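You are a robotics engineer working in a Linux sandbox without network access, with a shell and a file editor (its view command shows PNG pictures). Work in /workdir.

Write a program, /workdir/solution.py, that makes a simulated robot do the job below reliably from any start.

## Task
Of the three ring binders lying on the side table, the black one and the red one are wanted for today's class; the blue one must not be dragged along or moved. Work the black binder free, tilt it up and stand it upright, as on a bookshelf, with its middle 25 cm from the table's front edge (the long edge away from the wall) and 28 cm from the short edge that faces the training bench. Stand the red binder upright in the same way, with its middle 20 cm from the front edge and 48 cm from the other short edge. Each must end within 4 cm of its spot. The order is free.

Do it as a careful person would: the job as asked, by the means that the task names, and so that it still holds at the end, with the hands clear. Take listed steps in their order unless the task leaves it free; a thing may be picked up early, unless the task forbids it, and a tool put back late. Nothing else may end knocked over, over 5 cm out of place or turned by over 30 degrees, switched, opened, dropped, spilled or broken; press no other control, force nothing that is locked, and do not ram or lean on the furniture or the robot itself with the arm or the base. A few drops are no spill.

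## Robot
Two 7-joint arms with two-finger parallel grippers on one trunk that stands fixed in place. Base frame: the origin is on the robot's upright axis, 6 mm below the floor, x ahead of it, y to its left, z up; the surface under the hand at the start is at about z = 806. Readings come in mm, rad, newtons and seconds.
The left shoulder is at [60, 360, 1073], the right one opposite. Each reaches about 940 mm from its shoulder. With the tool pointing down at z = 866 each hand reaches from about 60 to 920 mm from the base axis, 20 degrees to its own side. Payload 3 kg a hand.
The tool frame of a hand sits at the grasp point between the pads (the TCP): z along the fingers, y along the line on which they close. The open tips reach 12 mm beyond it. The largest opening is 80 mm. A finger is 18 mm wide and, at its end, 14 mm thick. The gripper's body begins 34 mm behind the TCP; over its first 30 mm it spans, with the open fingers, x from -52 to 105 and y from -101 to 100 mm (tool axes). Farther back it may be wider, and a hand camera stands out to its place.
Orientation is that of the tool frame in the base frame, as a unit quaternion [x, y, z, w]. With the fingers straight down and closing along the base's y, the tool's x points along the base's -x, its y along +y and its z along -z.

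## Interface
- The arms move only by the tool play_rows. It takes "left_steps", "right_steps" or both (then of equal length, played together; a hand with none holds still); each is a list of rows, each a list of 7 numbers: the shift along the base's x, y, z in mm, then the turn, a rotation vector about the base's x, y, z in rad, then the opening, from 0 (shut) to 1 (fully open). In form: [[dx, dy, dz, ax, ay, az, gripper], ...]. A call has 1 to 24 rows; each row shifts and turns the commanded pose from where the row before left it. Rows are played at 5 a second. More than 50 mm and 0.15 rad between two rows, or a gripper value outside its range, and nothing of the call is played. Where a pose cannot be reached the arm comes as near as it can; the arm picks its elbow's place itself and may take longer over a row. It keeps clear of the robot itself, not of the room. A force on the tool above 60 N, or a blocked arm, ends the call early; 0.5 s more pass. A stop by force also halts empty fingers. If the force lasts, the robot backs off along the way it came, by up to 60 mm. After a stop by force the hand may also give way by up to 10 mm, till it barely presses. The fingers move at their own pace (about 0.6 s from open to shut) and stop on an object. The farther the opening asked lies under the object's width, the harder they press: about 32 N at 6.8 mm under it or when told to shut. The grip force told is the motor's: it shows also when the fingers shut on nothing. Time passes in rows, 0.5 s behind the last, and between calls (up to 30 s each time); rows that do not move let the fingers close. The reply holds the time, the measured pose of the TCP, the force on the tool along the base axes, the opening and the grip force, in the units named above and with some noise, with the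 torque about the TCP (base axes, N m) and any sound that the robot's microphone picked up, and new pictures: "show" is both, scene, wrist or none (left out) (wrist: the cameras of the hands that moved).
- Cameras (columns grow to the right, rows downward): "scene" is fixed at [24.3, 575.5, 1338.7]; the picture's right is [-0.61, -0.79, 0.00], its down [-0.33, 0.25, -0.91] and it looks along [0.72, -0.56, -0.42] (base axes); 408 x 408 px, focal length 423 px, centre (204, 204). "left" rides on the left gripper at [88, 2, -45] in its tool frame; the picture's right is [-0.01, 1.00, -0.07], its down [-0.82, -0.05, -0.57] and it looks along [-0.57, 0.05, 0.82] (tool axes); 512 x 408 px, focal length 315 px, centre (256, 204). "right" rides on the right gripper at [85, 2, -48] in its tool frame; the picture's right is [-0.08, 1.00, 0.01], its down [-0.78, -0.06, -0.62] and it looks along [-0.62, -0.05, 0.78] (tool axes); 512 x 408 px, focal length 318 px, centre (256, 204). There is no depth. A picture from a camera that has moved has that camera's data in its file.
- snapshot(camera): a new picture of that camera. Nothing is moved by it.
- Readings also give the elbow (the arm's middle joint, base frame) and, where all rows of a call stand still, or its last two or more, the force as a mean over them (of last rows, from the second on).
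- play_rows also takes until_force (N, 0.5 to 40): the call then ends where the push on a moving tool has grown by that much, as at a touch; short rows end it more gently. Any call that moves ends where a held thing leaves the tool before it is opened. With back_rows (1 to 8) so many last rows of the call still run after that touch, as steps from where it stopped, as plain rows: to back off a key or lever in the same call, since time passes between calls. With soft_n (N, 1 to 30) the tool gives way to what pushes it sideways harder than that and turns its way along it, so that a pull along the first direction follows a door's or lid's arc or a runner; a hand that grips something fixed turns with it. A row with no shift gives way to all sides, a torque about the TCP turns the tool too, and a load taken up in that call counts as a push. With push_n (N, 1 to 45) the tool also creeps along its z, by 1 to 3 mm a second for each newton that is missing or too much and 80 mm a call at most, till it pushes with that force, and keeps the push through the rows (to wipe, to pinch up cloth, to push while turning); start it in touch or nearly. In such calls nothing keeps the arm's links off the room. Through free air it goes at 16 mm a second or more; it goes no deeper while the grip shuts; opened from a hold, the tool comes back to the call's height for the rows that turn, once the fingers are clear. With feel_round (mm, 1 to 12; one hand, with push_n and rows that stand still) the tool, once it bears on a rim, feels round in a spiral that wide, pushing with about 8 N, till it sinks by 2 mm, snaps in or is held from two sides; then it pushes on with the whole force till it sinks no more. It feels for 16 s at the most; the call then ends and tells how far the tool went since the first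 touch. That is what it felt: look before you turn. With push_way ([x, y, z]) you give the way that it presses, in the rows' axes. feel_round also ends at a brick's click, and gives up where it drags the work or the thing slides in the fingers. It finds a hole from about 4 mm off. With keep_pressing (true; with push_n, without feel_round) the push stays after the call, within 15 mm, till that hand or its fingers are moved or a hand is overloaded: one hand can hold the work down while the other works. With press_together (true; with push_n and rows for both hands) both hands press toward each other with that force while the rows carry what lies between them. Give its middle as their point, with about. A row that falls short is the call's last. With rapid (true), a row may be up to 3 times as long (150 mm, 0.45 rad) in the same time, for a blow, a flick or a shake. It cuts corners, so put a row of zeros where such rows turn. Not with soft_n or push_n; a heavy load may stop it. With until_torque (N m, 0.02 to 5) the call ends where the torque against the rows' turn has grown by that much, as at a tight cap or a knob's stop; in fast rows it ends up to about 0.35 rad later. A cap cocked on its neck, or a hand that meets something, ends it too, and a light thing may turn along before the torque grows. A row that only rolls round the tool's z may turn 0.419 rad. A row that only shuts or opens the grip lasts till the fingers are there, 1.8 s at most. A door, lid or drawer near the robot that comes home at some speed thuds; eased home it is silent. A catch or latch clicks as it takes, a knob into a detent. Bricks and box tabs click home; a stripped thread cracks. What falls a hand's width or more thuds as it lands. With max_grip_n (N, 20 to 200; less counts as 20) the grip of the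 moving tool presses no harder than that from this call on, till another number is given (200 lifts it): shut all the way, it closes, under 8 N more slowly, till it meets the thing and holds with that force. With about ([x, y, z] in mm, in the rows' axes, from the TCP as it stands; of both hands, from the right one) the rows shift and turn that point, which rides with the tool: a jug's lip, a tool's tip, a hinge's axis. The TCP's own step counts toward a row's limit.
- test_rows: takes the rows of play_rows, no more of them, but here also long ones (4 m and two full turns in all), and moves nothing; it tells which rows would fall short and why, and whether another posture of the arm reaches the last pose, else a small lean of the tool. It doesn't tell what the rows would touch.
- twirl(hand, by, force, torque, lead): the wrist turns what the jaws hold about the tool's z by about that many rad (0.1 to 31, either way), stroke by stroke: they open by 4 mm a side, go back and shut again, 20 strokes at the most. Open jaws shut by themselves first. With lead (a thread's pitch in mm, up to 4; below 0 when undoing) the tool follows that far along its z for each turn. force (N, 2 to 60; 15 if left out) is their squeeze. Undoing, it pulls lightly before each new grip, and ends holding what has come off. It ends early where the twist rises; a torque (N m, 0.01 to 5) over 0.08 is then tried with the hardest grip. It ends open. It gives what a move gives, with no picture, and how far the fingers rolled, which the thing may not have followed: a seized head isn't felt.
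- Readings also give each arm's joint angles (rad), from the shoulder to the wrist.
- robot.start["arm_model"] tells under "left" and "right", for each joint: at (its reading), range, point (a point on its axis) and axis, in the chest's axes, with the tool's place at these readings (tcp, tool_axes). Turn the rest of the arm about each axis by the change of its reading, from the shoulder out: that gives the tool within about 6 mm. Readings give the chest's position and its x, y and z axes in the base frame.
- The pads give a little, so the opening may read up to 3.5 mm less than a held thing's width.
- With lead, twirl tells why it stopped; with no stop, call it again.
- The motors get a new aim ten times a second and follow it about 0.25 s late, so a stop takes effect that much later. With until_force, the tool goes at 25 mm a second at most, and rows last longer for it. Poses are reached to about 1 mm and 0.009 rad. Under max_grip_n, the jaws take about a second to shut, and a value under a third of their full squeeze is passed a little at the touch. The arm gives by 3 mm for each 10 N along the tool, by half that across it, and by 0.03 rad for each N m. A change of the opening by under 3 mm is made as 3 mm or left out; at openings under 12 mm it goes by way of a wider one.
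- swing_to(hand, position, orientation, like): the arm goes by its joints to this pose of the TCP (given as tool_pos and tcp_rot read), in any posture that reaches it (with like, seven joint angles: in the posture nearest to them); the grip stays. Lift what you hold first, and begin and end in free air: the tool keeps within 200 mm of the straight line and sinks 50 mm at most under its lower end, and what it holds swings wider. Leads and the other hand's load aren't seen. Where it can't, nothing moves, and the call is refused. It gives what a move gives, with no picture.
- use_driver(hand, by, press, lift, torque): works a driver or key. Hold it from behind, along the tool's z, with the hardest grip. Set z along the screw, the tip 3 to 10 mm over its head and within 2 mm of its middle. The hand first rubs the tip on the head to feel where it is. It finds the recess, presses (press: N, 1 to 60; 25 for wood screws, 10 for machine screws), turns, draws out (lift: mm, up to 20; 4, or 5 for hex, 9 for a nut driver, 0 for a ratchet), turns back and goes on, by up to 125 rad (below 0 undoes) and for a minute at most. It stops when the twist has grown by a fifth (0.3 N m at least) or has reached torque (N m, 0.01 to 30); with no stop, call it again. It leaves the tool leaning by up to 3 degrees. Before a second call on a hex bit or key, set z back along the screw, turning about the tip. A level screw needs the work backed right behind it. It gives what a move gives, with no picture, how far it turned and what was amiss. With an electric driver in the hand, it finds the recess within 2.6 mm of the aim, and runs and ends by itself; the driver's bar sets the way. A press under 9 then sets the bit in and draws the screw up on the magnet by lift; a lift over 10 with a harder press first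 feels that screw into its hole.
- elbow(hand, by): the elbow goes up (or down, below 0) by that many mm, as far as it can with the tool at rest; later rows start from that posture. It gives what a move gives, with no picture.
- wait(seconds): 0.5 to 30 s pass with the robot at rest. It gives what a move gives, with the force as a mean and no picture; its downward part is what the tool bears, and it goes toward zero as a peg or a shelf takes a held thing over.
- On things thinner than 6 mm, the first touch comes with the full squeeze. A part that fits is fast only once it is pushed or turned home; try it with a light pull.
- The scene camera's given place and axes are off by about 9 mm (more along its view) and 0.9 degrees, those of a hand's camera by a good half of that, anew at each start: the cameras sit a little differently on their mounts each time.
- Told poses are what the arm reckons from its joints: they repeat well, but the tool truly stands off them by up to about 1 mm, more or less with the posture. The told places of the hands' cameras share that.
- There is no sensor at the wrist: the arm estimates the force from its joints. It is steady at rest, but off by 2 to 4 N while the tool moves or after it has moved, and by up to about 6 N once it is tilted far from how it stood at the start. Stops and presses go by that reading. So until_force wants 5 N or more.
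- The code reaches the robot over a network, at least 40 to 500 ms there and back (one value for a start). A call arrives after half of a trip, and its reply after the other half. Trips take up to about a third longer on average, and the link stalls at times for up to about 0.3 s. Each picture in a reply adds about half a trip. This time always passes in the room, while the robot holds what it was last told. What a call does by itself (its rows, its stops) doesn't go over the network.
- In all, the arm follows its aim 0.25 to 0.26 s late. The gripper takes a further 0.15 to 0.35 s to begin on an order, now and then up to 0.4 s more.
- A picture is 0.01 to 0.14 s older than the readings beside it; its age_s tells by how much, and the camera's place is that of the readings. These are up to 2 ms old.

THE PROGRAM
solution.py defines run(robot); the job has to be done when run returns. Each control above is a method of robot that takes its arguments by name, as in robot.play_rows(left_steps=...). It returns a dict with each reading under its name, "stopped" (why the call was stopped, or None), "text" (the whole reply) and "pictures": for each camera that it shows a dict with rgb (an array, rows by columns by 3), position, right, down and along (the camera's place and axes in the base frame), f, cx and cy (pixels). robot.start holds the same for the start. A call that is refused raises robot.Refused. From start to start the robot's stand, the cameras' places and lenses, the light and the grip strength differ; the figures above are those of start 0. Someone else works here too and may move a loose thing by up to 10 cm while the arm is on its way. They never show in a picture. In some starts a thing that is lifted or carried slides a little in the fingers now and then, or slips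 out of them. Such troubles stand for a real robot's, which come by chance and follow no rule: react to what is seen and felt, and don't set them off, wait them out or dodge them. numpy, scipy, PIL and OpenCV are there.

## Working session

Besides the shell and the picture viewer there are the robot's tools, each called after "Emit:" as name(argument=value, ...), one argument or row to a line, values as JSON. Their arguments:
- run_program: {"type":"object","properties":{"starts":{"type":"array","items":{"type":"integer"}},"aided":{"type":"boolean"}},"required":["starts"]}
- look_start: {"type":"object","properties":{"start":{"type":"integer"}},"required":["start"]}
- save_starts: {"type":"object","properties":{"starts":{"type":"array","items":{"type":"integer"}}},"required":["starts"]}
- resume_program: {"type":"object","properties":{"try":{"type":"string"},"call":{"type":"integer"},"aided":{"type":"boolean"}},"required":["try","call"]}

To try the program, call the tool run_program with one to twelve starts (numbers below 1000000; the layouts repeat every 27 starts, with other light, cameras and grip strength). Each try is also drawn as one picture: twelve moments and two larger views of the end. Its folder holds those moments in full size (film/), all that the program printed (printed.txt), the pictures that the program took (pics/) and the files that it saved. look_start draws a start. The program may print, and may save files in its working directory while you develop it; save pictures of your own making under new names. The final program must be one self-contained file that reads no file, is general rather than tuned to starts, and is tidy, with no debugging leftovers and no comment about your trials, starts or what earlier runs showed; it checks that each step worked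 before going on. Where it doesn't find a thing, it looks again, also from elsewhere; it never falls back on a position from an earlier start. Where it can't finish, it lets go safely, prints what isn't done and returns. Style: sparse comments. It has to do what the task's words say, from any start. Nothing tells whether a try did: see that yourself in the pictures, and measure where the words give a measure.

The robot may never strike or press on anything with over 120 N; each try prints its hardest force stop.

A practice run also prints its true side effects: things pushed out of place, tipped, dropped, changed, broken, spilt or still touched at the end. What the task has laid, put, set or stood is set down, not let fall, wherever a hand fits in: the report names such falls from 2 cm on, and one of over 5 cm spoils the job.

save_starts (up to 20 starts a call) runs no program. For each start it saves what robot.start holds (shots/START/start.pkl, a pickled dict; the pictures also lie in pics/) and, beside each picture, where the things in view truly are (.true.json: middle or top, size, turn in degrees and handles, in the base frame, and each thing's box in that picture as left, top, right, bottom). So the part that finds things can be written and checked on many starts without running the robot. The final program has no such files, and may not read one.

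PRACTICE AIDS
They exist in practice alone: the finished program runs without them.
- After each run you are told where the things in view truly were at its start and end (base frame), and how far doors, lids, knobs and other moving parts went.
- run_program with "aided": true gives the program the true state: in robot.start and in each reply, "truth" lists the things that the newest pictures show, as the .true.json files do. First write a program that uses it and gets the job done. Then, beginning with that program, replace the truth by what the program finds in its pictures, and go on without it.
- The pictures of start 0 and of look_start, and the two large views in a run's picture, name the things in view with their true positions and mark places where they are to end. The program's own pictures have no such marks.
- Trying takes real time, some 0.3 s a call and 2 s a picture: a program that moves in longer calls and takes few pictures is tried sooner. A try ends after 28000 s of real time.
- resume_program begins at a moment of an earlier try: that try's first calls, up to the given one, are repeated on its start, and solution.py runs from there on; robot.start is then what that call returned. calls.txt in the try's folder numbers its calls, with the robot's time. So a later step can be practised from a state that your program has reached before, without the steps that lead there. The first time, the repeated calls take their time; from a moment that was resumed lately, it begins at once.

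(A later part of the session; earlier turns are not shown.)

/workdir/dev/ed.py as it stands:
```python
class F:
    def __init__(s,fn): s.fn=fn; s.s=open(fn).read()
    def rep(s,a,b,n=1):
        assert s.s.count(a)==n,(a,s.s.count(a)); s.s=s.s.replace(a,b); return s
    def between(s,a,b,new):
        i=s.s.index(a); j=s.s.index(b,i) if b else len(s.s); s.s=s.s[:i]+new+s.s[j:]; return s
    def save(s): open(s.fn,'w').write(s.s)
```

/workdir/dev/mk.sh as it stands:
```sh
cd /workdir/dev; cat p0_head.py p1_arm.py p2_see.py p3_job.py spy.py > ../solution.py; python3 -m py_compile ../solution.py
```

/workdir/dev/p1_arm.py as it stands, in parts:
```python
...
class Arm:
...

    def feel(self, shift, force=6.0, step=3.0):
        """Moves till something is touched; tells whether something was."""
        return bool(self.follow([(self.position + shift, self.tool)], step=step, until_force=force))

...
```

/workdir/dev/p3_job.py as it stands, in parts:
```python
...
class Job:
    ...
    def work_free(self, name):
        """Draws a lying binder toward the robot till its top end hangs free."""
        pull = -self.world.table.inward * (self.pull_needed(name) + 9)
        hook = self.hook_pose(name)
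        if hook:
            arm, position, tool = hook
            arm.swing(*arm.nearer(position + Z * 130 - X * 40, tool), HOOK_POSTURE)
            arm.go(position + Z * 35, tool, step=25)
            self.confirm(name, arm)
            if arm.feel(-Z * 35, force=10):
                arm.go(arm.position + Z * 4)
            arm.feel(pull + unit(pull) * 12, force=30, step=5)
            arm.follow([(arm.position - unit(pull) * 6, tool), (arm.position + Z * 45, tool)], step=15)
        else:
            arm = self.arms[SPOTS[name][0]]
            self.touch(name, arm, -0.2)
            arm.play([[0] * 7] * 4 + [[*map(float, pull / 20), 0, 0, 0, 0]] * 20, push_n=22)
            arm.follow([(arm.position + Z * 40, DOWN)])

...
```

Emit:
run_program(
  starts=[27,28,29,30,31,32,33,34,35,36,37,38],
)

```text
start 27: the program ran to its end; ended at 245 s after 118 calls; force stops 0; side effects: none; picture: runs/025_start27/film.png
truly, at the start (base frame, mm): ring binder middle [636.0, 60.0, 911.0], turned 94.0 degrees; side table top top [910.0, 129.0, 806.0], turned -176.0 degrees; ring binder middle [636.0, 112.0, 837.0], turned 94.0 degrees; ring binder middle [687.0, -160.0, 837.0], turned 94.0 degrees
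truly, at the end (base frame, mm): ring binder middle [817.0, -348.0, 965.0], turned -86.0 degrees; side table top top [910.0, 129.0, 806.0], turned -176.0 degrees; ring binder middle [715.0, 382.0, 965.0], turned -86.0 degrees; ring binder middle [686.0, -160.0, 837.0], turned 94.0 degrees
SHOVE approach black [-32.  87.   0.]
Looking again: the black binder has moved.
SHOVE approach red [28.  3.  0.]
Looking again: the red binder has moved.
The black binder stands on its spot.
The red binder stands on its spot.

start 28: the program ran to its end; ended at 204 s after 108 calls; force stops 0; side effects: none; picture: runs/025_start28/film.png
truly, at the start (base frame, mm): ring binder middle [694.0, 70.0, 906.0], turned 89.0 degrees; ring binder middle [669.0, 122.0, 834.0], turned 89.0 degrees; ring binder middle [690.0, -160.0, 834.0], turned 89.0 degrees
truly, at the end (base frame, mm): ring binder middle [812.0, -361.0, 968.0], turned -91.0 degrees; side table top top [944.0, 108.0, 803.0], turned 179.0 degrees; ring binder middle [775.0, 377.0, 968.0], turned -92.0 degrees; ring binder middle [690.0, -160.0, 834.0], turned 89.0 degrees
SHOVE work_free black [34. -9.  0.]
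SHOVE approach red [-36. -57.   0.]
Looking again: the red binder has moved.
The black binder stands on its spot.
The red binder stands on its spot.

start 29: the program ran to its end; ended at 250 s after 142 calls; force stops 0; side effects: none; picture: runs/025_start29/film.png
truly, at the start (base frame, mm): ring binder middle [673.0, 77.0, 910.0], turned 93.0 degrees; side table top top [942.0, 186.0, 803.0], turned -177.0 degrees; ring binder middle [667.0, 184.0, 835.0], turned 93.0 degrees; ring binder middle [681.0, -107.0, 835.0], turned 93.0 degrees
truly, at the end (base frame, mm): ring binder middle [836.0, -296.0, 958.0], turned -88.0 degrees; side table top top [942.0, 186.0, 803.0], turned -177.0 degrees; ring binder middle [755.0, 446.0, 958.0], turned -87.0 degrees; ring binder middle [681.0, -107.0, 835.0], turned 93.0 degrees
SHOVE work_free black [24. 16.  0.]
Looking again: the black binder has moved.
SHOVE approach red [-20.  68.   0.]
Looking again: the red binder has moved.
Looking again: the red binder did not get all the way: its weight has gone from the hand.
The black binder stands on its spot.
The red binder stands on its spot.

start 30: the program ran to its end; ended at 218 s after 119 calls; force stops 0; side effects: none; picture: runs/025_start30/film.png
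truly, at the start (base frame, mm): ring binder middle [628.0, 114.0, 900.0], turned 94.0 degrees; side table top top [905.0, 231.0, 794.0], turned -176.0 degrees; ring binder middle [630.0, 223.0, 826.0], turned 94.0 degrees; ring binder middle [676.0, -58.0, 826.0], turned 94.0 degrees
truly, at the end (base frame, mm): ring binder middle [813.0, -247.0, 959.0], turned -86.0 degrees; side table top top [905.0, 231.0, 794.0], turned -176.0 degrees; ring binder middle [711.0, 476.0, 959.0], turned -86.0 degrees; ring binder middle [676.0, -58.0, 826.0], turned 94.0 degrees
SHOVE approach black [45. 76.  0.]
Looking again: the black binder has moved.
SHOVE approach red [58. 25.  0.]
Looking again: the red binder has moved.
The black binder stands on its spot.
The red binder stands on its spot.

start 31: the program ran to its end; ended at 250 s after 119 calls; force stops 0; side effects: none; picture: runs/025_start31/film.png
truly, at the start (base frame, mm): ring binder middle [658.0, -130.0, 908.0], turned 85.0 degrees; side table top top [952.0, 18.0, 798.0], turned 175.0 degrees; ring binder middle [675.0, 54.0, 831.0], turned 85.0 degrees; ring binder middle [648.0, -235.0, 831.0], turned 85.0 degrees
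truly, at the end (base frame, mm): ring binder middle [785.0, -449.0, 957.0], turned -95.0 degrees; side table top top [952.0, 18.0, 798.0], turned 175.0 degrees; ring binder middle [800.0, 298.0, 957.0], turned -95.0 degrees; ring binder middle [648.0, -235.0, 831.0], turned 85.0 degrees
SHOVE stand black [26.  4.  0.]
Looking again: the black binder has moved.
SHOVE approach red [-37.  31.   0.]
Looking again: the red binder has moved.
The black binder stands on its spot.
The red binder stands on its spot.

start 32: the program ran to its end; ended at 304 s after 190 calls; force stops 0; side effects: none; picture: runs/025_start32/film.png
truly, at the start (base frame, mm): ring binder middle [689.0, -15.0, 902.0], turned 89.0 degrees; side table top top [979.0, 78.0, 793.0], turned 178.0 degrees; ring binder middle [704.0, 97.0, 825.0], turned 88.0 degrees; ring binder middle [722.0, -186.0, 825.0], turned 88.0 degrees
truly, at the end (base frame, mm): ring binder middle [839.0, -404.0, 958.0], turned -93.0 degrees; side table top top [979.0, 78.0, 793.0], turned 178.0 degrees; ring binder middle [808.0, 351.0, 958.0], turned -92.0 degrees; ring binder middle [721.0, -186.0, 826.0], turned 88.0 degrees
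SHOVE work_free black [-38. -63.   0.]
Looking again: the black binder has moved.
SHOVE approach red [ -6. -48.   0.]
Looking again: the red binder has moved.
Looking again: the red binder did not get all the way: its weight has gone from the hand.
Looking again: the red binder did not get all the way: its weight has gone from the hand.
Looking again: the red binder did not get all the way: its weight has gone from the hand.
The black binder stands on its spot.
The red binder stands on its spot.

start 33: the program ran to its end; ended at 307 s after 165 calls; force stops 0; side effects: none; picture: runs/025_start33/film.png
truly, at the start (base frame, mm): ring binder middle [668.0, 186.0, 907.0], turned 96.0 degrees; ring binder middle [628.0, 227.0, 834.0], turned 96.0 degrees; ring binder middle [663.0, -82.0, 834.0], turned 96.0 degrees
truly, at the end (base frame, mm): ring binder middle [829.0, -258.0, 955.0], turned -84.0 degrees; side table top top [899.0, 246.0, 803.0], turned -174.0 degrees; ring binder middle [696.0, 492.0, 955.0], turned -84.0 degrees; ring binder middle [663.0, -82.0, 834.0], turned 96.0 degrees
SHOVE work_free black [-83. -35.   0.]
Looking again: the black binder has moved.
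SHOVE approach red [-49. -19.   0.]
Looking again: the red binder has moved.
Looking again: the red binder did not get all the way: its weight has gone from the hand.
Looking again: the red binder did not get all the way: its weight has gone from the hand.
The black binder stands on its spot.
The red binder stands on its spot.

start 34: the program ran to its end; ended at 341 s after 166 calls; force stops 0; side effects: none; picture: runs/025_start34/film.png
truly, at the start (base frame, mm): ring binder middle [657.0, 14.0, 905.0], turned 96.0 degrees; side table top top [913.0, 218.0, 795.0], turned -173.0 degrees; ring binder middle [634.0, 196.0, 828.0], turned 97.0 degrees; ring binder middle [669.0, -92.0, 828.0], turned 97.0 degrees
truly, at the end (base frame, mm): ring binder middle [844.0, -273.0, 954.0], turned -84.0 degrees; side table top top [913.0, 218.0, 795.0], turned -173.0 degrees; ring binder middle [707.0, 462.0, 954.0], turned -84.0 degrees; ring binder middle [669.0, -92.0, 828.0], turned 97.0 degrees
SHOVE approach black [54.  0.  0.]
Looking again: the black binder has moved.
SHOVE stand red [-31.  41.   0.]
Looking again: the red binder has moved.
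Looking again: the red binder did not get all the way: its weight has gone from the hand.
Looking again: the red binder did not get all the way: its weight has gone from the hand.
The black binder stands on its spot.
The red binder stands on its spot.

start 35: the program ran to its end; ended at 245 s after 122 calls; force stops 0; side effects: none; picture: runs/025_start35/film.png
truly, at the start (base frame, mm): ring binder middle [670.0, 92.0, 894.0], turned 90.0 degrees; side table top top [951.0, 140.0, 791.0], turned -180.0 degrees; ring binder middle [675.0, 140.0, 822.0], turned 90.0 degrees; ring binder middle [716.0, -149.0, 822.0], turned 90.0 degrees
truly, at the end (base frame, mm): ring binder middle [823.0, -342.0, 953.0], turned -90.0 degrees; side table top top [951.0, 140.0, 791.0], turned -180.0 degrees; ring binder middle [770.0, 405.0, 953.0], turned -90.0 degrees; ring binder middle [716.0, -149.0, 822.0], turned 90.0 degrees
SHOVE work_free black [-27. -19.   0.]
Looking again: the black binder has moved.
SHOVE approach red [ 26. -86.   0.]
Looking again: the red binder has moved.
The black binder stands on its spot.
The red binder stands on its spot.

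start 36: the program ran to its end; ended at 260 s after 125 calls; force stops 0; side effects: none; picture: runs/025_start36/film.png
truly, at the start (base frame, mm): ring binder middle [645.0, 14.0, 915.0], turned 84.0 degrees; side table top top [932.0, 33.0, 802.0], turned 174.0 degrees; ring binder middle [656.0, 65.0, 836.0], turned 84.0 degrees; ring binder middle [665.0, -228.0, 836.0], turned 84.0 degrees
truly, at the end (base frame, mm): ring binder middle [749.0, -436.0, 964.0], turned -97.0 degrees; side table top top [932.0, 33.0, 802.0], turned 174.0 degrees; ring binder middle [787.0, 315.0, 964.0], turned -96.0 degrees; ring binder middle [664.0, -228.0, 836.0], turned 84.0 degrees
SHOVE stand black [34.  9.  0.]
Looking again: the black binder has moved.
SHOVE approach red [-28. -47.   0.]
Looking again: the red binder has moved.
The black binder stands on its spot.
The red binder stands on its spot.

start 37: the program ran to its end; ended at 258 s after 119 calls; force stops 0; side effects: none; picture: runs/025_start37/film.png
truly, at the start (base frame, mm): ring binder middle [682.0, 27.0, 898.0], turned 85.0 degrees; side table top top [971.0, 50.0, 795.0], turned 175.0 degrees; ring binder middle [697.0, 84.0, 826.0], turned 85.0 degrees; ring binder middle [706.0, -216.0, 826.0], turned 85.0 degrees
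truly, at the end (base frame, mm): ring binder middle [797.0, -419.0, 959.0], turned -96.0 degrees; side table top top [971.0, 50.0, 795.0], turned 175.0 degrees; ring binder middle [818.0, 331.0, 959.0], turned -95.0 degrees; ring binder middle [706.0, -216.0, 826.0], turned 85.0 degrees
SHOVE work_free black [-51.  31.   0.]
Looking again: the black binder has moved.
SHOVE stand red [ 6. 68.  0.]
Looking again: the red binder has moved.
The black binder stands on its spot.
The red binder stands on its spot.

start 38: the program ran to its end; ended at 205 s after 117 calls; force stops 1, the hardest at 60 N; side effects: none; picture: runs/025_start38/film.png
truly, at the start (base frame, mm): ring binder middle [631.0, -18.0, 905.0], turned 93.0 degrees; side table top top [900.0, 173.0, 796.0], turned -177.0 degrees; ring binder middle [621.0, 167.0, 828.0], turned 93.0 degrees; ring binder middle [636.0, -120.0, 828.0], turned 93.0 degrees
truly, at the end (base frame, mm): ring binder middle [798.0, -313.0, 954.0], turned -88.0 degrees; side table top top [900.0, 173.0, 796.0], turned -177.0 degrees; ring binder middle [714.0, 430.0, 954.0], turned -87.0 degrees; ring binder middle [636.0, -120.0, 828.0], turned 93.0 degrees
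SHOVE approach black [-45. -19.   0.]
Looking again: the black binder has moved.
SHOVE stand red [-76.  30.   0.]
Looking again: the red binder has moved.
The black binder stands on its spot.
The red binder stands on its spot.
```

```bash
cd /workdir/dev; python3 ev.py 025 | cut -c1-75; grep -n -B12 -A8 -i "60 N\|force on" ../runs/025_start38/log.txt | cut -c1-230 | head -70
```

```text
27  8( -8,  2) 10( -9, -3) touch -0.4,-0.4,0.2,0.5 ag 0.67 hm 0.82 pulls 1 
28  8( -5,  7)  4( -2, -3) touch -0.3,-0.7,-0.9,-1.2 ag 0.57 hm 0.73 pulls 
29 12(-10, -6)  2( -0, -2) touch -0.5,0.4,0.1 ag 0.69 hm 0.72 pulls 2 SHOVE
30  4( -4, -1) 12( -2,-12) touch 2.3,2.2,2.5,2.7 ag 0.77 hm 0.87 pulls 1 SH
31  9( -5, -7)  7( -5, -4) touch -0.1,0.1,-2.7,-3.0 ag 0.70 hm 0.83 pulls 1
32 16( -2,-16)  8( -8, -2) touch -4.9,-3.7,-4.1 ag 0.54 hm 0.53 pulls 2 SHO
33 24( -0,-24)  6( -4, -5) touch -1.4,-0.6,-0.4 ag 0.71 hm 0.70 pulls 2 SHO
34 12( -7, -9)  3( -2, -2) touch -0.1,0.2,-0.1,-2.0 ag 0.50 hm 0.50 pulls 1
35 16( -7,-14) 15(-13, -7) touch 1.9,0.2,-0.1 ag 0.57 hm 0.78 pulls 2 SHOVE
36 21(-13,-16)  9( -6, -8) touch -1.1,-1.5,-1.9,-1.7 ag 0.79 hm 0.80 pulls 
37 16(-13,-10)  9( -8, -3) touch -3.3,-1.6,-4.1 ag 0.75 hm 0.79 pulls 2 SHO
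38 13( -6,-11)  3( -0, -3) touch -1.2,-0.9,-0.4,-2.3 ag 0.76 hm 0.85 pulls 
20-   42.6 r work_free/feel [808.9, -11.8, 944.3] f [0.8, -0.1, 1.0] w 80.0 0.1 q [ 0.34  1.    0.18  0.9  -0.16  1.05 -2.7 ] 
21-   46.0 r work_free/feel [744.9, -14.6, 945.0] f [5.1, 0.5, 0.2] w 80.0 0.2 q [ 0.31  0.72  0.2   1.4  -0.17  0.84 -2.63] 
22-   47.6 r work_free [744.4, -15.1, 989.1] f [-0.9, -0.4, 0.0] w 80.0 0.0 q [ 0.3   0.67  0.22  1.37 -0.16  0.93 -2.63] 
23-   49.3 r look_over/park_both/park [744.0, -14.2, 1119.5] f [1.0, 0.3, -0.2] w 80.0 0.0 q [ 0.31  0.62  0.24  1.12 -0.15  1.22 -2.65] 
24-   52.8 r park_both/park/swing [445.3, -364.8, 1291.6] f [2.0, -0.3, -0.8] w 80.0 0.1 q [ 0.15 -0.51 -0.18  2.01  0.08  1.63 -0.61] 
25-LOOK 5 look_over ('scene',) 52.8 []
26-LOOK 6 look_over/look_from ('left', 'right') 52.8 []
27-SEE track black False 0.36 -> 0.36 [629.1 -18.5 908.1] [4.7 0.1 2.9] []
28-SEE locate black True 0.36 -> 0.91 [575.4 -22.  908.2] [ 4.6 -0.1  3.1] []
29-SEE track red True 0.86 -> 0.89 [619.7 166.9 830.5] [2.3 0.1 3. ] []
30-SEE track blue True 0.93 -> 0.93 [ 633.8 -120.9  831.7] [2.3 0.1 2.7] []
31-   58.6 r stand/touch/touch [585.3, -24.8, 981.5] f [1.0, -0.4, -1.2] w 0.0 45.2 q [ 0.33  0.33  0.26  1.88 -0.1   0.95  0.63] 
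32:   61.3 r touch/touch/feel [585.2, -24.9, 956.8] f [-1.6, 0.4, 2.4] w 0.0 44.8 q [ 0.33  0.36  0.25  1.9  -0.11  0.9   0.63] stopped in row 11 (right hand): the force on the tool changed by as much as was asked; the commanded p
33-TOUCH black -1.2 size [317.1 287.3  75.8]
34-PRINT SHOVE approach black [-45. -19.   0.]
35-   63.6 r stand/approach [494.6, -25.1, 1177.1] f [-1.4, 0.2, -0.8] w 80.0 0.0 q [ 0.35 -0.05  0.3   1.85  0.01  1.33  0.65] 
36-   65.8 r stand/approach/swing [336.1, -63.3, 1085.9] f [1.8, 0.4, 0.2] w 80.0 0.1 q [ 0.77 -0.56  0.35  2.73 -1.06  0.93  0.33] 
37-LOOK 7 stand/approach/confirm ('scene', 'left') 65.8 []
38-SEE locate black True 0.07 -> 0.93 [575.2 -21.8 908.7] [4.8 0.  3.2] []
39-SEE has_moved black True 0.07 -> 0.07 [530.5 -41.1 907. ] [ 4.6 -0.1  3.1] []
40-PRINT Looking again: the black binder has moved.
41-   68.1 r look_over/park_both/park [336.3, -63.5, 1120.2] f [1.1, -1.0, -1.1] w 80.0 0.1 q [ 0.79 -0.62  0.33  2.7  -1.    0.97  0.23] 
42-   70.3 r park_both/park/swing [445.3, -365.3, 1292.3] f [-0.5, 0.5, -1.5] w 80.0 0.1 q [ 0.17 -0.52 -0.2   2.01  0.07  1.63 -0.61] 
43-LOOK 8 look_over ('scene',) 70.3 []
44-LOOK 9 look_over/look_from ('left', 'right') 70.3 []
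45-SEE track black False 0.04 -> 0.04 [530.5 -41.1 907. ] [ 4.6 -0.1  3.1] []
46-SEE locate black True 0.04 -> 0.90 [575.4 -22.1 908. ] [ 4.6 -0.   3.1] []
47-SEE track red True 0.87 -> 0.88 [619.7 166.8 830.3] [2.3 0.1 3. ] []
48-SEE track blue True 0.93 -> 0.93 [ 633.7 -121.3  831.5] [2.3 0.1 2.8] []
49-   75.9 r stand/touch/touch [585.5, -23.8, 980.7] f [0.2, -0.5, 0.4] w 0.0 44.6 q [ 0.34  0.33  0.24  1.88 -0.09  0.95  0.63] 
50:   78.5 r touch/touch/feel [586.2, -24.8, 956.9] f [-0.1, -0.4, 1.5] w 0.0 44.4 q [ 0.35  0.36  0.24  1.9  -0.1   0.9   0.64] stopped in row 10 (right hand): the force on the tool changed by as much as was asked; the commanded 
51-TOUCH black -0.9 size [317.1 287.3  75.8]
52-   80.7 r stand/approach [495.2, -25.4, 1176.6] f [1.0, -0.7, -2.3] w 79.5 0.1 q [ 0.36 -0.04  0.29  1.85  0.02  1.34  0.65] 
53-   83.0 r stand/approach/swing [380.9, -44.8, 1085.8] f [1.0, -0.8, -0.5] w 79.5 0.1 q [ 0.58 -0.44  0.42  2.63 -1.13  0.85  0.33] 
54-LOOK 10 stand/approach/confirm ('scene', 'left') 83.0 []
55-SEE has_moved black False 0.88 -> 0.88 [575.4 -22.1 907.1] [ 4.6 -0.   3.1] []
56-   85.4 r stand/approach [370.7, -30.3, 917.0] f [1.4, 0.2, -0.1] w 79.5 0.1 q [ 0.55  0.21  0.65  2.59 -1.69  1.39  1.19] 
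57-LOOK 11 stand/approach/confirm ('scene', 'left') 85.4 []
58-SEE has_moved black False 0.86 -> 0.86 [575.4 -22.1 907.1] [ 4.6 -0.   3.1] []
59-   90.6 r stand/take [439.3, -29.8, 908.6] f [1.0, 0.1, -1.7] w 79.5 0.0 q [ 0.59  0.42  0.52  2.47 -1.91  1.65  1.3 ] 
60-   92.5 r stand/take/grip [438.9, -29.7, 908.1] f [4.1, -0.8, -2.2] w 72.2 62.2 q [ 0.59  0.43  0.52  2.47 -1.91  1.65  1.3 ] 
61-LOOK 12 stand/take/confirm ('scene', 'left') 92.5 []
62-SEE has_moved black False 0.85 -> 0.85 [575.4 -22.1 907.1] [ 4.6 -0.   3.1] []
63-   98.1 r stand [677.4, -56.0, 1193.8] f [0.1, -2.3, -16.8] w 72.2 62.0 q [ 0.42  0.61  0.21  0.87 -0.36  1.79 -1.08] 
64-   99.7 r stand/carry [704.3, -107.0, 1192.3] f [-0.2, 0.5, -15.9] w 72.2 62.0 q [ 0.24  0.42  0.28  1.22 -0.37  1.47 -1.75] 
65-   101.2 r stand/carry [729.3, -160.2, 1192.9] f [-2.1, 0.4, -15.0] w 72.2 62.0 q [ 0.04  0.33  0.35  1.4  -0.27  1.22 -2.5 ] 
66-   102.8 r stand/carry [754.8, -215.2, 1192.4] f [-0.2, 0.5, -14.4] w 72.2 62.1 q [-0.08  0.35  0.37  1.39 -0.19  1.17 -2.89] 
67-   105.1 r stand/carry [779.3, -267.4, 1194.8] f [-0.6, 0.8, -15.8] w 72.2 61.8 q [-0.13  0.41  0.35  1.29 -0.18  1.21 -2.98] 
68-   107.6 r stand/carry [800.4, -310.6, 1177.4] f [0.1, 0.4, -15.9] w 72.2 62.1 q [-0.17  0.47  0.33  1.24 -0.17  1.19 -3.04] 
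69-   109.1 r stand/carry [799.9, -309.7, 1117.4] f [0.3, -0.8, -15.6] w 72.2 61.7 q [-0.19  0.46  0.33  1.41 -0.18  1.03 -3.03] 
70:   112.3 r stand/feel [799.9, -310.5, 1092.9] f [0.5, -0.2, -12.4] w 72.2 62.4 q [-0.19  0.47  0.33  1.45 -0.19  0.98 -3.02] stopped in row 13 (right hand): the force on the tool changed by as much as was asked; the commanded p
71-   113.1 r stand/release/settle [799.9, -310.4, 1092.9] f [0.6, 0.3, -10.0] w 72.2 62.3 q [-0.19  0.47  0.33  1.46 -0.19  0.97 -3.02] 
72-   113.8 r stand/release/settle [799.5, -310.5, 1092.9] f [0.7, 1.2, -6.3] w 72.2 61.5 q [-0.19  0.47  0.33  1.46 -0.19  0.97 -3.02] 
73-   114.6 r stand/release/settle [798.9, -310.4, 1093.2] f [-1.1, 1.1, 4.0] w 72.2 62.1 q [-0.19  0.47  0.33  1.46 -0.19  0.98 -3.02] 
74-   115.3 r stand/release/settle [798.5, -310.4, 1093.2] f [1.5, 1.7, -1.3] w 72.2 61.5 q [-0.19  0.47  0.33  1.46 -0.19  0.98 -3.02] 
75-   118.3 r stand/release/grip [798.9, -310.5, 1091.9] f [0.0, 0.9, -0.3] w 80.0 0.1 q [-0.19  0.47  0.33  1.47 -0.19  0.96 -3.02] 
76-   120.2 r stand/release [782.5, -310.8, 1154.7] f [0.7, -1.1, -1.7] w 80.0 0.0 q [-0.2   0.4   0.34  1.41 -0.16  1.1  -3.04] 
77-   121.8 r stand/release/grip [782.5, -310.6, 1154.7] f [1.0, -1.6, -1.5] w 0.0 44.8 q [-0.2   0.4   0.34  1.41 -0.16  1.1  -3.04] 
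78-   123.3 r stand/release/grip [782.5, -310.6, 1154.7] f [1.0, -1.5, -1.4] w 80.0 0.1 q [-0.2   0.4   0.34  1.41 -0.16  1.1  -3.04] 
79-   124.3 r look_over/park_both/park [782.4, -310.9, 1186.6] f [-0.6, 0.0, -2.1] w 80.0 0.1 q [-0.2   0.4   0.35  1.33 -0.16  1.18 -3.04] 
80-   128.3 r park_both/park/swing [446.0, -365.2, 1291.7] f [1.1, -0.4, 0.0] w 80.0 0.1 q [ 0.17 -0.52 -0.19  2.01  0.07  1.63 -0.61] 
81-LOOK 13 look_over ('scene',) 128.3 []
82-LOOK 14 look_over/look_from ('left', 'right') 128.3 []
83-SEE track black True 0.81 -> 0.81 [ 799.3 -313.9  959. ] [-70.6  68.3  70.7] []
84-SEE track red True 0.88 -> 0.85 [619.3 165.9 832.2] [2.2 0.  2.9] []
85-SEE track blue True 0.85 -> 0.86 [ 633.3 -121.1  832.5] [2.2 0.  2.8] []
86-PRINT SHOVE stand red [-76.  30.   0.]
87-   132.3 l stand/touch/touch [552.7, 195.1, 904.4] f [-1.2, 0.0, -0.2] w 0.0 32.7 q [ 0.15  0.18  0.17  2.33 -0.04  0.64  0.35] 
88:   134.8 l touch/touch/feel [553.0, 194.7, 881.7] f [-0.7, -0.4, 0.7] w 0.0 33.5 q [ 0.15  0.23  0.16  2.33 -0.06  0.59  0.36] stopped in row 10 (left hand): the force on the tool changed by as much as was asked; the commanded 
89-TOUCH red -0.4 size [317.1 287.3  75.8]
```

```bash
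cd /workdir/dev; sed -n 89,108p ../runs/025_start38/log.txt | cut -c1-250; grep -h "SEE" ../runs/025_start34/log.txt | cut -c1-120 | tail -32
```

```text
TOUCH red -0.4 size [317.1 287.3  75.8]
   137.0 l stand/approach [462.1, 195.7, 1101.6] f [-0.6, 0.4, -2.8] w 80.0 0.0 q [ 0.19 -0.37  0.19  2.38  0.07  1.13  0.33] 
   140.9 l stand/approach/swing [348.6, 180.9, 1011.5] f [-0.8, -2.1, -1.6] w 80.0 0.1 q [-0.19 -0.99  0.83  2.9  -2.23 -0.14  1.4 ] 
LOOK 15 stand/approach/confirm ('scene', 'right') 140.9 []
SEE locate red True 0.00 -> 0.89 [619.4 165.6 833.1] [2.1 0.  2.8] []
SEE has_moved red True 0.00 -> 0.00 [543.2 196.3 831.8] [2.2 0.  2.9] []
PRINT Looking again: the red binder has moved.
   144.3 l look_over/park_both/park [348.3, 180.4, 1188.4] f [-1.2, -1.4, -5.3] w 80.0 0.0 q [-0.21 -1.    0.62  2.48 -2.81 -0.57  1.8 ] 
   150.4 l park_both/park/swing [445.5, 466.2, 1295.5] f [-1.3, 0.8, -0.6] w 80.0 0.0 q [ 0.07 -0.47 -0.29  1.95 -0.    1.65 -0.77] 
LOOK 16 look_over ('scene',) 150.4 []
LOOK 17 look_over/look_from ('left', 'right') 150.4 []
SEE track black True 0.80 -> 0.79 [ 799.2 -313.8  958.7] [-70.5  68.3  70.8] []
SEE track red False 0.00 -> 0.00 [543.2 196.3 831.8] [2.2 0.  2.9] []
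SEE locate red True 0.00 -> 0.87 [619.  166.  832.7] [2.1 0.1 3. ] []
SEE track blue True 0.85 -> 0.84 [ 633.3 -121.3  832.5] [2.2 0.  2.8] []
   156.0 l stand/touch/touch [627.9, 165.2, 905.4] f [-1.4, 0.1, 0.2] w 0.0 44.3 q [ 0.23  0.37  0.1   2.02 -0.05  0.75  0.36] 
   158.5 l touch/touch/feel [628.5, 165.0, 880.3] f [-1.2, -0.8, 0.5] w 0.0 0.0 q [ 0.24  0.42  0.1   2.03 -0.06  0.7   0.37] stopped in row 10 (left hand): the force on the tool passed its limit at 60 N (the readings are from after the
TOUCH red -2.3 size [317.1 287.3  75.8]
   160.7 l stand/approach [538.1, 165.4, 1100.0] f [-1.7, 0.0, -1.2] w 80.0 0.0 q [ 0.24 -0.12  0.14  2.13  0.02  1.13  0.38] 
   164.1 l stand/approach/swing [424.7, 150.3, 1011.0] f [0.7, -0.4, -1.9] w 80.0 0.0 q [ 0.32 -0.45  0.24  2.82 -1.96  0.39  0.8 ] 
SEE track red True 0.90 -> 0.91 [633.6 195.7 831.9] [2.2 0.1 6.7] []
SEE track blue True 0.89 -> 0.89 [667.8 -93.3 831.2] [2.3 0.1 6.7] []
SEE locate red True 0.06 -> 0.92 [633.9 195.3 832.5] [2.2 0.1 6.7] []
SEE has_moved red True 0.06 -> 0.06 [602.8 237.  831.9] [2.2 0.1 6.7] []
SEE track black True 0.78 -> 0.77 [ 845.  -273.2  958.7] [-73.2  66.5  73.4] []
SEE track red False 0.04 -> 0.04 [602.8 237.  831.9] [2.2 0.1 6.7] []
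SEE locate red True 0.04 -> 0.90 [633.5 195.8 831.9] [2.1 0.1 6.8] []
SEE track blue True 0.89 -> 0.89 [667.9 -93.3 830.9] [2.3 0.1 6.6] []
SEE has_moved red False 0.91 -> 0.91 [633.5 195.8 830. ] [2.1 0.1 6.8] []
SEE has_moved red False 0.87 -> 0.87 [633.5 195.8 830. ] [2.1 0.1 6.8] []
SEE has_moved red False 0.86 -> 0.86 [633.5 195.8 830. ] [2.1 0.1 6.8] []
SEE track black True 0.77 -> 0.77 [ 845.2 -273.3  958.7] [-73.2  66.5  73.4] []
SEE track red False 0.18 -> 0.18 [688.  301.  956.8] [-51.8  78.8  51.8] []
SEE locate red True 0.18 -> 0.61 [694.6 303.9 955.5] [-61.7  73.7  61.9] []
SEE track blue True 0.82 -> 0.82 [668.  -93.2 830.5] [2.3 0.1 6.6] []
SEE has_moved red False 0.88 -> 0.88 [694.6 303.9 955.5] [-61.7  73.7  61.9] []
SEE has_moved red False 0.85 -> 0.85 [694.6 303.9 955.5] [-61.7  73.7  61.9] []
SEE has_moved red False 0.87 -> 0.87 [694.6 303.9 955.5] [-61.7  73.7  61.9] []
SEE track black True 0.78 -> 0.78 [ 844.9 -273.3  958.7] [-73.2  66.5  73.4] []
SEE track red False 0.34 -> 0.34 [697.5 340.5 956.9] [-67.9  70.1  68.1] []
SEE locate red True 0.34 -> 0.67 [698.1 345.3 955.9] [-72.4  66.9  72.7] []
SEE track blue True 0.83 -> 0.84 [667.9 -93.2 830.8] [2.3 0.1 6.6] []
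SEE locate red True 0.50 -> 0.50 [695.3 338.7 959.2] [-72.5  67.6  72.1] []
SEE has_moved red False 0.50 -> 0.50 [698.1 345.3 955.9] [-72.4  66.9  72.7] []
SEE locate red True 0.51 -> 0.52 [695.4 338.7 959.2] [-72.7  67.4  72.4] []
SEE has_moved red False 0.51 -> 0.51 [698.1 345.3 955.9] [-72.4  66.9  72.7] []
SEE locate red True 0.70 -> 0.74 [695.9 338.8 958.4] [-72.6  67.3  72.5] []
SEE has_moved red False 0.70 -> 0.70 [698.1 345.3 955.9] [-72.4  66.9  72.7] []
SEE track black True 0.77 -> 0.77 [ 845.1 -273.2  958.7] [-73.2  66.5  73.4] []
SEE track red False 0.69 -> 0.69 [710.4 462.8 956.8] [-74.1  66.   74.1] []
SEE locate red True 0.69 -> 0.70 [709.7 462.7 957.3] [-74.   66.4  73.9] []
SEE track blue True 0.84 -> 0.85 [668.1 -92.9 830.6] [2.3 0.1 6.7] []
```

```bash
cd /workdir/dev; grep -E " l stand/(carry|feel|take/grip|release/settle)| l stand \[|PRINT" ../runs/025_start32/log.txt | sed 's/ q \[[^]]*\]//' | cut -c1-150; echo; grep -E " r stand/(carry|feel|take/grip|release/settle)| r stand \[" ../runs/025_start32/log.txt | sed 's/ q \[[^]]*\]//' | cut -c1-150; echo; grep -c "black binder \(did not\|slipped\)" ../runs/02[0-5]_start*/log.txt | grep -v ":0"; grep -c "red binder \(did not\|slipped\)" ../runs/02[0-5]_start*/log.txt | grep -v ":0"
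```

```text
PRINT SHOVE work_free black [-38. -63.   0.]
PRINT Looking again: the black binder has moved.
PRINT SHOVE approach red [ -6. -48.   0.]
PRINT Looking again: the red binder has moved.
   174.1 l stand/take/grip [560.0, 100.3, 830.0] f [0.1, -0.5, 1.3] w 71.6 19.9 
   179.8 l stand [748.5, 120.3, 1129.5] f [-0.8, -1.3, -7.2] w 72.0 19.6 
   181.4 l stand/carry [762.3, 170.6, 1126.6] f [-0.5, -1.5, -7.0] w 72.0 19.7 
   182.9 l stand/carry [774.1, 218.6, 1126.9] f [-0.2, -1.3, -7.1] w 72.0 20.0 
   185.0 l stand/carry [787.1, 266.8, 1129.4] f [-0.4, -2.3, 2.1] w 71.6 20.3 
   186.3 l stand/carry [780.3, 244.4, 1128.2] f [-0.6, 2.2, 4.3] w 71.6 20.2 
   188.1 l stand/release/settle [780.7, 243.9, 1128.4] f [-0.8, 1.8, 2.1] w 71.6 20.5 
PRINT Looking again: the red binder did not get all the way: its weight has gone from the hand.
   212.6 l stand/take/grip [783.1, 233.3, 1105.5] f [-0.7, -2.2, 1.0] w 71.4 20.1 
   214.9 l stand [783.1, 234.1, 1128.5] f [-0.8, 0.3, -3.8] w 71.2 19.9 
   216.4 l stand/carry [795.4, 282.5, 1128.6] f [-1.0, -3.3, -0.9] w 71.2 20.3 
   217.8 l stand/carry [789.0, 258.5, 1128.5] f [-1.1, 1.8, 0.0] w 71.2 19.7 
   219.5 l stand/release/settle [789.1, 259.0, 1128.4] f [-0.9, 1.9, 3.2] w 71.2 19.9 
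   220.3 l stand/release/settle [789.2, 258.1, 1128.5] f [-0.9, 1.3, 1.1] w 71.2 20.0 
PRINT Looking again: the red binder did not get all the way: its weight has gone from the hand.
   245.8 l stand/take/grip [790.5, 260.3, 1105.6] f [-1.7, -0.9, 1.9] w 71.4 20.1 
   247.9 l stand [789.2, 260.1, 1127.1] f [-0.8, -1.5, -8.3] w 71.4 19.9 
   250.3 l stand/carry [798.9, 299.2, 1128.5] f [0.2, -1.5, -7.1] w 71.4 20.5 
   252.0 l stand/carry [808.5, 337.5, 1129.4] f [-0.4, -2.1, 1.5] w 71.4 19.6 
   253.2 l stand/carry [803.0, 318.2, 1129.4] f [-1.4, 0.8, 1.6] w 71.4 20.2 
   254.9 l stand/release/settle [803.0, 318.0, 1129.4] f [-0.5, 1.1, 4.3] w 71.4 20.1 
   255.7 l stand/release/settle [803.0, 318.6, 1129.3] f [0.5, 0.7, 1.9] w 71.4 19.8 
PRINT Looking again: the red binder did not get all the way: its weight has gone from the hand.
   279.4 l stand/take/grip [806.7, 318.7, 1106.1] f [0.1, -0.6, 1.3] w 71.2 19.5 
   281.6 l stand [805.4, 318.4, 1126.6] f [-1.2, -0.7, -7.8] w 71.2 20.0 
   283.1 l stand/carry [809.3, 332.6, 1127.9] f [-1.9, -2.8, -7.3] w 71.2 19.9 
   284.7 l stand/carry [811.0, 347.4, 1126.9] f [0.0, -1.7, -7.9] w 71.2 19.9 
   286.0 l stand/carry [812.0, 353.3, 1127.6] f [-1.5, -0.5, -7.4] w 71.2 20.2 
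   289.0 l stand/feel [811.4, 352.8, 1106.3] f [-0.8, -0.3, -5.1] w 71.2 20.1 stopped in row 12 (left hand): the force on the tool changed by as much 
   289.8 l stand/release/settle [811.6, 353.0, 1106.3] f [-0.6, -0.2, -1.9] w 71.2 20.1 
   290.5 l stand/release/settle [811.5, 353.2, 1106.2] f [-0.3, 0.4, 2.0] w 71.2 19.8 
   291.3 l stand/release/settle [811.5, 353.5, 1106.1] f [0.6, 0.7, 5.3] w 71.2 19.6 
   292.1 l stand/release/settle [811.5, 353.6, 1106.1] f [-0.5, 0.4, 4.0] w 71.2 20.1 
PRINT The black binder stands on its spot.
PRINT The red binder stands on its spot.

   93.0 r stand/take/grip [504.8, -11.8, 906.8] f [-2.7, 3.8, 0.8] w 71.6 20.0 
   98.7 r stand [661.5, -46.0, 1204.4] f [-0.3, 2.1, -7.1] w 72.0 20.3 
   101.0 r stand/carry [719.5, -94.8, 1201.9] f [0.2, 1.5, -7.9] w 72.0 19.9 
   102.5 r stand/carry [766.1, -141.9, 1202.5] f [-0.4, 0.7, -7.1] w 72.0 19.7 
   104.1 r stand/carry [787.3, -202.3, 1203.1] f [-1.4, 0.2, -7.0] w 72.0 19.9 
   105.7 r stand/carry [808.2, -273.7, 1203.3] f [-0.5, 1.4, -7.5] w 72.0 19.8 
   107.2 r stand/carry [829.7, -343.9, 1201.4] f [-0.6, 1.7, -7.7] w 72.0 19.9 
   108.8 r stand/carry [830.1, -386.4, 1173.7] f [0.1, 1.1, -6.0] w 72.0 19.8 
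   110.3 r stand/carry [842.5, -387.3, 1127.1] f [0.1, 0.8, -7.5] w 72.0 19.9 
   113.5 r stand/feel [841.8, -387.1, 1103.3] f [-0.4, 1.7, -4.2] w 72.0 20.4 stopped in row 13 (right hand): the force on the tool changed by as much
   114.3 r stand/release/settle [841.9, -387.0, 1103.3] f [-1.1, 1.5, -1.6] w 72.0 20.0 
   115.2 r stand/release/settle [841.9, -387.1, 1103.3] f [-0.1, 1.2, 3.0] w 72.0 20.2 
   116.0 r stand/release/settle [841.9, -387.1, 1103.3] f [0.4, 0.8, 6.0] w 72.0 19.8 
   116.8 r stand/release/settle [841.9, -387.2, 1103.3] f [0.0, 1.1, 4.5] w 72.0 20.4 

../runs/020_start117/log.txt:1
../runs/020_start120/log.txt:1
../runs/021_start160/log.txt:4
../runs/020_start110/log.txt:2
../runs/020_start117/log.txt:1
../runs/020_start123/log.txt:1
../runs/020_start125/log.txt:1
../runs/021_start155/log.txt:1
../runs/021_start161/log.txt:3
../runs/024_start163/log.txt:2
../runs/024_start171/log.txt:1
../runs/025_start29/log.txt:1
../runs/025_start32/log.txt:3
../runs/025_start33/log.txt:2
../runs/025_start34/log.txt:2
```

```bash
cd /workdir/dev; python3 - <<'E'
from ed import F
F('p1_arm.py').rep("def feel(self, shift, force=6.0, step=3.0):","def feel(self, shift, force=6.0, step=1.7):").save()
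F('p3_job.py').rep("if arm.feel(-Z * 35, force=10):","if arm.feel(-Z * 35, force=10, step=2.5):").save()
E
sh mk.sh
```

```text
(no output)
```

Emit:
run_program(
  starts=[173,174,175,176,177,178,179,180,181,182,183,184],
)

```text
start 173: the program ran to its end; ended at 182 s after 97 calls; force stops 0; side effects: none; picture: runs/026_start173/film.png
truly, at the start (base frame, mm): ring binder middle [631.0, -18.0, 905.0], turned 93.0 degrees; side table top top [900.0, 173.0, 796.0], turned -177.0 degrees; ring binder middle [621.0, 167.0, 828.0], turned 93.0 degrees; ring binder middle [636.0, -121.0, 828.0], turned 93.0 degrees
truly, at the end (base frame, mm): ring binder middle [800.0, -320.0, 955.0], turned -88.0 degrees; side table top top [900.0, 173.0, 796.0], turned -177.0 degrees; ring binder middle [715.0, 434.0, 954.0], turned -87.0 degrees; ring binder middle [636.0, -121.0, 828.0], turned 93.0 degrees
The black binder stands on its spot.
The red binder stands on its spot.

start 174: the program ran to its end; ended at 238 s after 146 calls; force stops 0; side effects: none; picture: runs/026_start174/film.png
truly, at the start (base frame, mm): ring binder middle [650.0, -21.0, 912.0], turned 92.0 degrees; side table top top [922.0, 163.0, 802.0], turned -178.0 degrees; ring binder middle [643.0, 166.0, 835.0], turned 92.0 degrees; ring binder middle [653.0, -125.0, 835.0], turned 92.0 degrees
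truly, at the end (base frame, mm): ring binder middle [810.0, -322.0, 961.0], turned -89.0 degrees; side table top top [922.0, 163.0, 802.0], turned -178.0 degrees; ring binder middle [738.0, 423.0, 961.0], turned -88.0 degrees; ring binder middle [653.0, -125.0, 835.0], turned 92.0 degrees
Looking again: the red binder did not get all the way: its weight has gone from the hand.
Looking again: the red binder did not get all the way: its weight has gone from the hand.
The black binder stands on its spot.
The red binder stands on its spot.

start 175: the program ran to its end; ended at 261 s after 142 calls; force stops 0; side effects: none; picture: runs/026_start175/film.png
truly, at the start (base frame, mm): ring binder middle [618.0, -130.0, 919.0], turned 84.0 degrees; side table top top [914.0, 14.0, 809.0], turned 174.0 degrees; ring binder middle [638.0, 54.0, 842.0], turned 84.0 degrees; ring binder middle [607.0, -234.0, 842.0], turned 84.0 degrees
truly, at the end (base frame, mm): ring binder middle [736.0, -450.0, 968.0], turned -97.0 degrees; side table top top [914.0, 14.0, 809.0], turned 174.0 degrees; ring binder middle [770.0, 297.0, 968.0], turned -96.0 degrees; ring binder middle [607.0, -234.0, 842.0], turned 84.0 degrees
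Looking again: the red binder slipped out.
Looking again: the red binder did not get all the way: its weight has gone from the hand.
The black binder stands on its spot.
The red binder stands on its spot.

start 176: the program ran to its end; ended at 203 s after 104 calls; force stops 0; side effects: none; picture: runs/026_start176/film.png
truly, at the start (base frame, mm): ring binder middle [636.0, 25.0, 914.0], turned 86.0 degrees; side table top top [928.0, 104.0, 807.0], turned 176.0 degrees; ring binder middle [654.0, 135.0, 839.0], turned 86.0 degrees; ring binder middle [659.0, -148.0, 839.0], turned 86.0 degrees
truly, at the end (base frame, mm): ring binder middle [767.0, -357.0, 972.0], turned -94.0 degrees; side table top top [928.0, 104.0, 807.0], turned 176.0 degrees; ring binder middle [771.0, 386.0, 972.0], turned -94.0 degrees; ring binder middle [659.0, -149.0, 839.0], turned 86.0 degrees
The black binder stands on its spot.
The red binder stands on its spot.

start 177: the program ran to its end; ended at 169 s after 98 calls; force stops 0; side effects: none; picture: runs/026_start177/film.png
truly, at the start (base frame, mm): ring binder middle [646.0, -8.0, 919.0], turned 93.0 degrees; side table top top [916.0, 178.0, 810.0], turned -177.0 degrees; ring binder middle [637.0, 175.0, 843.0], turned 93.0 degrees; ring binder middle [651.0, -113.0, 843.0], turned 93.0 degrees
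truly, at the end (base frame, mm): ring binder middle [810.0, -313.0, 969.0], turned -88.0 degrees; side table top top [916.0, 178.0, 810.0], turned -177.0 degrees; ring binder middle [726.0, 433.0, 969.0], turned -88.0 degrees; ring binder middle [651.0, -113.0, 843.0], turned 93.0 degrees
The black binder stands on its spot.
The red binder stands on its spot.

start 178: the program ran to its end; ended at 231 s after 97 calls; force stops 0; side effects: none; picture: runs/026_start178/film.png
truly, at the start (base frame, mm): ring binder middle [668.0, 81.0, 904.0], turned 86.0 degrees; side table top top [951.0, 111.0, 800.0], turned 176.0 degrees; ring binder middle [676.0, 132.0, 832.0], turned 86.0 degrees; ring binder middle [697.0, -163.0, 832.0], turned 86.0 degrees
truly, at the end (base frame, mm): ring binder middle [796.0, -361.0, 961.0], turned -94.0 degrees; side table top top [951.0, 111.0, 800.0], turned 176.0 degrees; ring binder middle [788.0, 389.0, 961.0], turned -94.0 degrees; ring binder middle [697.0, -163.0, 832.0], turned 86.0 degrees
The black binder stands on its spot.
The red binder stands on its spot.

start 179: the program ran to its end; ended at 197 s after 99 calls; force stops 0; side effects: none; picture: runs/026_start179/film.png
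truly, at the start (base frame, mm): ring binder middle [658.0, -36.0, 907.0], turned 84.0 degrees; side table top top [951.0, 32.0, 793.0], turned 174.0 degrees; ring binder middle [679.0, 71.0, 827.0], turned 84.0 degrees; ring binder middle [684.0, -230.0, 827.0], turned 84.0 degrees
truly, at the end (base frame, mm): ring binder middle [776.0, -446.0, 958.0], turned -96.0 degrees; side table top top [951.0, 32.0, 793.0], turned 174.0 degrees; ring binder middle [803.0, 309.0, 958.0], turned -96.0 degrees; ring binder middle [684.0, -230.0, 827.0], turned 84.0 degrees
The black binder stands on its spot.
The red binder stands on its spot.

start 180: the program ran to its end; ended at 173 s after 97 calls; force stops 0; side effects: none; picture: runs/026_start180/film.png
truly, at the start (base frame, mm): ring binder middle [673.0, 3.0, 903.0], turned 84.0 degrees; side table top top [958.0, 19.0, 791.0], turned 174.0 degrees; ring binder middle [683.0, 52.0, 825.0], turned 84.0 degrees; ring binder middle [683.0, -223.0, 825.0], turned 84.0 degrees
truly, at the end (base frame, mm): ring binder middle [779.0, -434.0, 953.0], turned -97.0 degrees; side table top top [958.0, 19.0, 791.0], turned 174.0 degrees; ring binder middle [814.0, 303.0, 953.0], turned -96.0 degrees; ring binder middle [682.0, -223.0, 825.0], turned 84.0 degrees
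The black binder stands on its spot.
The red binder stands on its spot.

start 181: the program ran to its end; ended at 177 s after 100 calls; force stops 0; side effects: none; picture: runs/026_start181/film.png
truly, at the start (base frame, mm): ring binder middle [629.0, -18.0, 909.0], turned 92.0 degrees; side table top top [901.0, 168.0, 800.0], turned -178.0 degrees; ring binder middle [622.0, 164.0, 833.0], turned 92.0 degrees; ring binder middle [634.0, -123.0, 833.0], turned 92.0 degrees
truly, at the end (base frame, mm): ring binder middle [792.0, -319.0, 959.0], turned -88.0 degrees; side table top top [901.0, 168.0, 800.0], turned -178.0 degrees; ring binder middle [715.0, 426.0, 959.0], turned -88.0 degrees; ring binder middle [634.0, -123.0, 833.0], turned 92.0 degrees
The black binder stands on its spot.
The red binder stands on its spot.

start 182: the program ran to its end; ended at 184 s after 100 calls; force stops 0; side effects: none; picture: runs/026_start182/film.png
truly, at the start (base frame, mm): ring binder middle [677.0, 116.0, 909.0], turned 91.0 degrees; ring binder middle [641.0, 164.0, 836.0], turned 91.0 degrees; ring binder middle [646.0, -126.0, 836.0], turned 91.0 degrees
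truly, at the end (base frame, mm): ring binder middle [802.0, -320.0, 963.0], turned -89.0 degrees; side table top top [920.0, 158.0, 804.0], turned -179.0 degrees; ring binder middle [743.0, 423.0, 963.0], turned -89.0 degrees; ring binder middle [646.0, -126.0, 836.0], turned 91.0 degrees
The black binder stands on its spot.
The red binder stands on its spot.

start 183: the program ran to its end; ended at 223 s after 102 calls; force stops 0; side effects: none; picture: runs/026_start183/film.png
truly, at the start (base frame, mm): ring binder middle [620.0, -129.0, 915.0], turned 84.0 degrees; side table top top [915.0, 16.0, 806.0], turned 174.0 degrees; ring binder middle [639.0, 53.0, 839.0], turned 84.0 degrees; ring binder middle [609.0, -233.0, 839.0], turned 84.0 degrees
truly, at the end (base frame, mm): ring binder middle [736.0, -448.0, 965.0], turned -96.0 degrees; side table top top [915.0, 16.0, 806.0], turned 174.0 degrees; ring binder middle [763.0, 300.0, 965.0], turned -98.0 degrees; ring binder middle [609.0, -233.0, 839.0], turned 84.0 degrees
The black binder stands on its spot.
The red binder stands on its spot.

start 184: the program ran to its end; ended at 295 s after 191 calls; force stops 0; side effects: none; picture: runs/026_start184/film.png
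truly, at the start (base frame, mm): ring binder middle [674.0, 78.0, 909.0], turned 86.0 degrees; side table top top [926.0, 101.0, 801.0], turned 176.0 degrees; ring binder middle [653.0, 132.0, 833.0], turned 86.0 degrees; ring binder middle [666.0, -168.0, 833.0], turned 86.0 degrees
truly, at the end (base frame, mm): ring binder middle [766.0, -373.0, 966.0], turned -94.0 degrees; side table top top [926.0, 101.0, 801.0], turned 176.0 degrees; ring binder middle [769.0, 382.0, 966.0], turned -95.0 degrees; ring binder middle [665.0, -168.0, 833.0], turned 86.0 degrees
Looking again: the red binder did not get all the way: its weight has gone from the hand.
Looking again: the red binder did not get all the way: its weight has gone from the hand.
Looking again: the red binder did not get all the way: its weight has gone from the hand.
Looking again: the red binder did not get all the way: its weight has gone from the hand.
The black binder stands on its spot.
The red binder stands on its spot.
```

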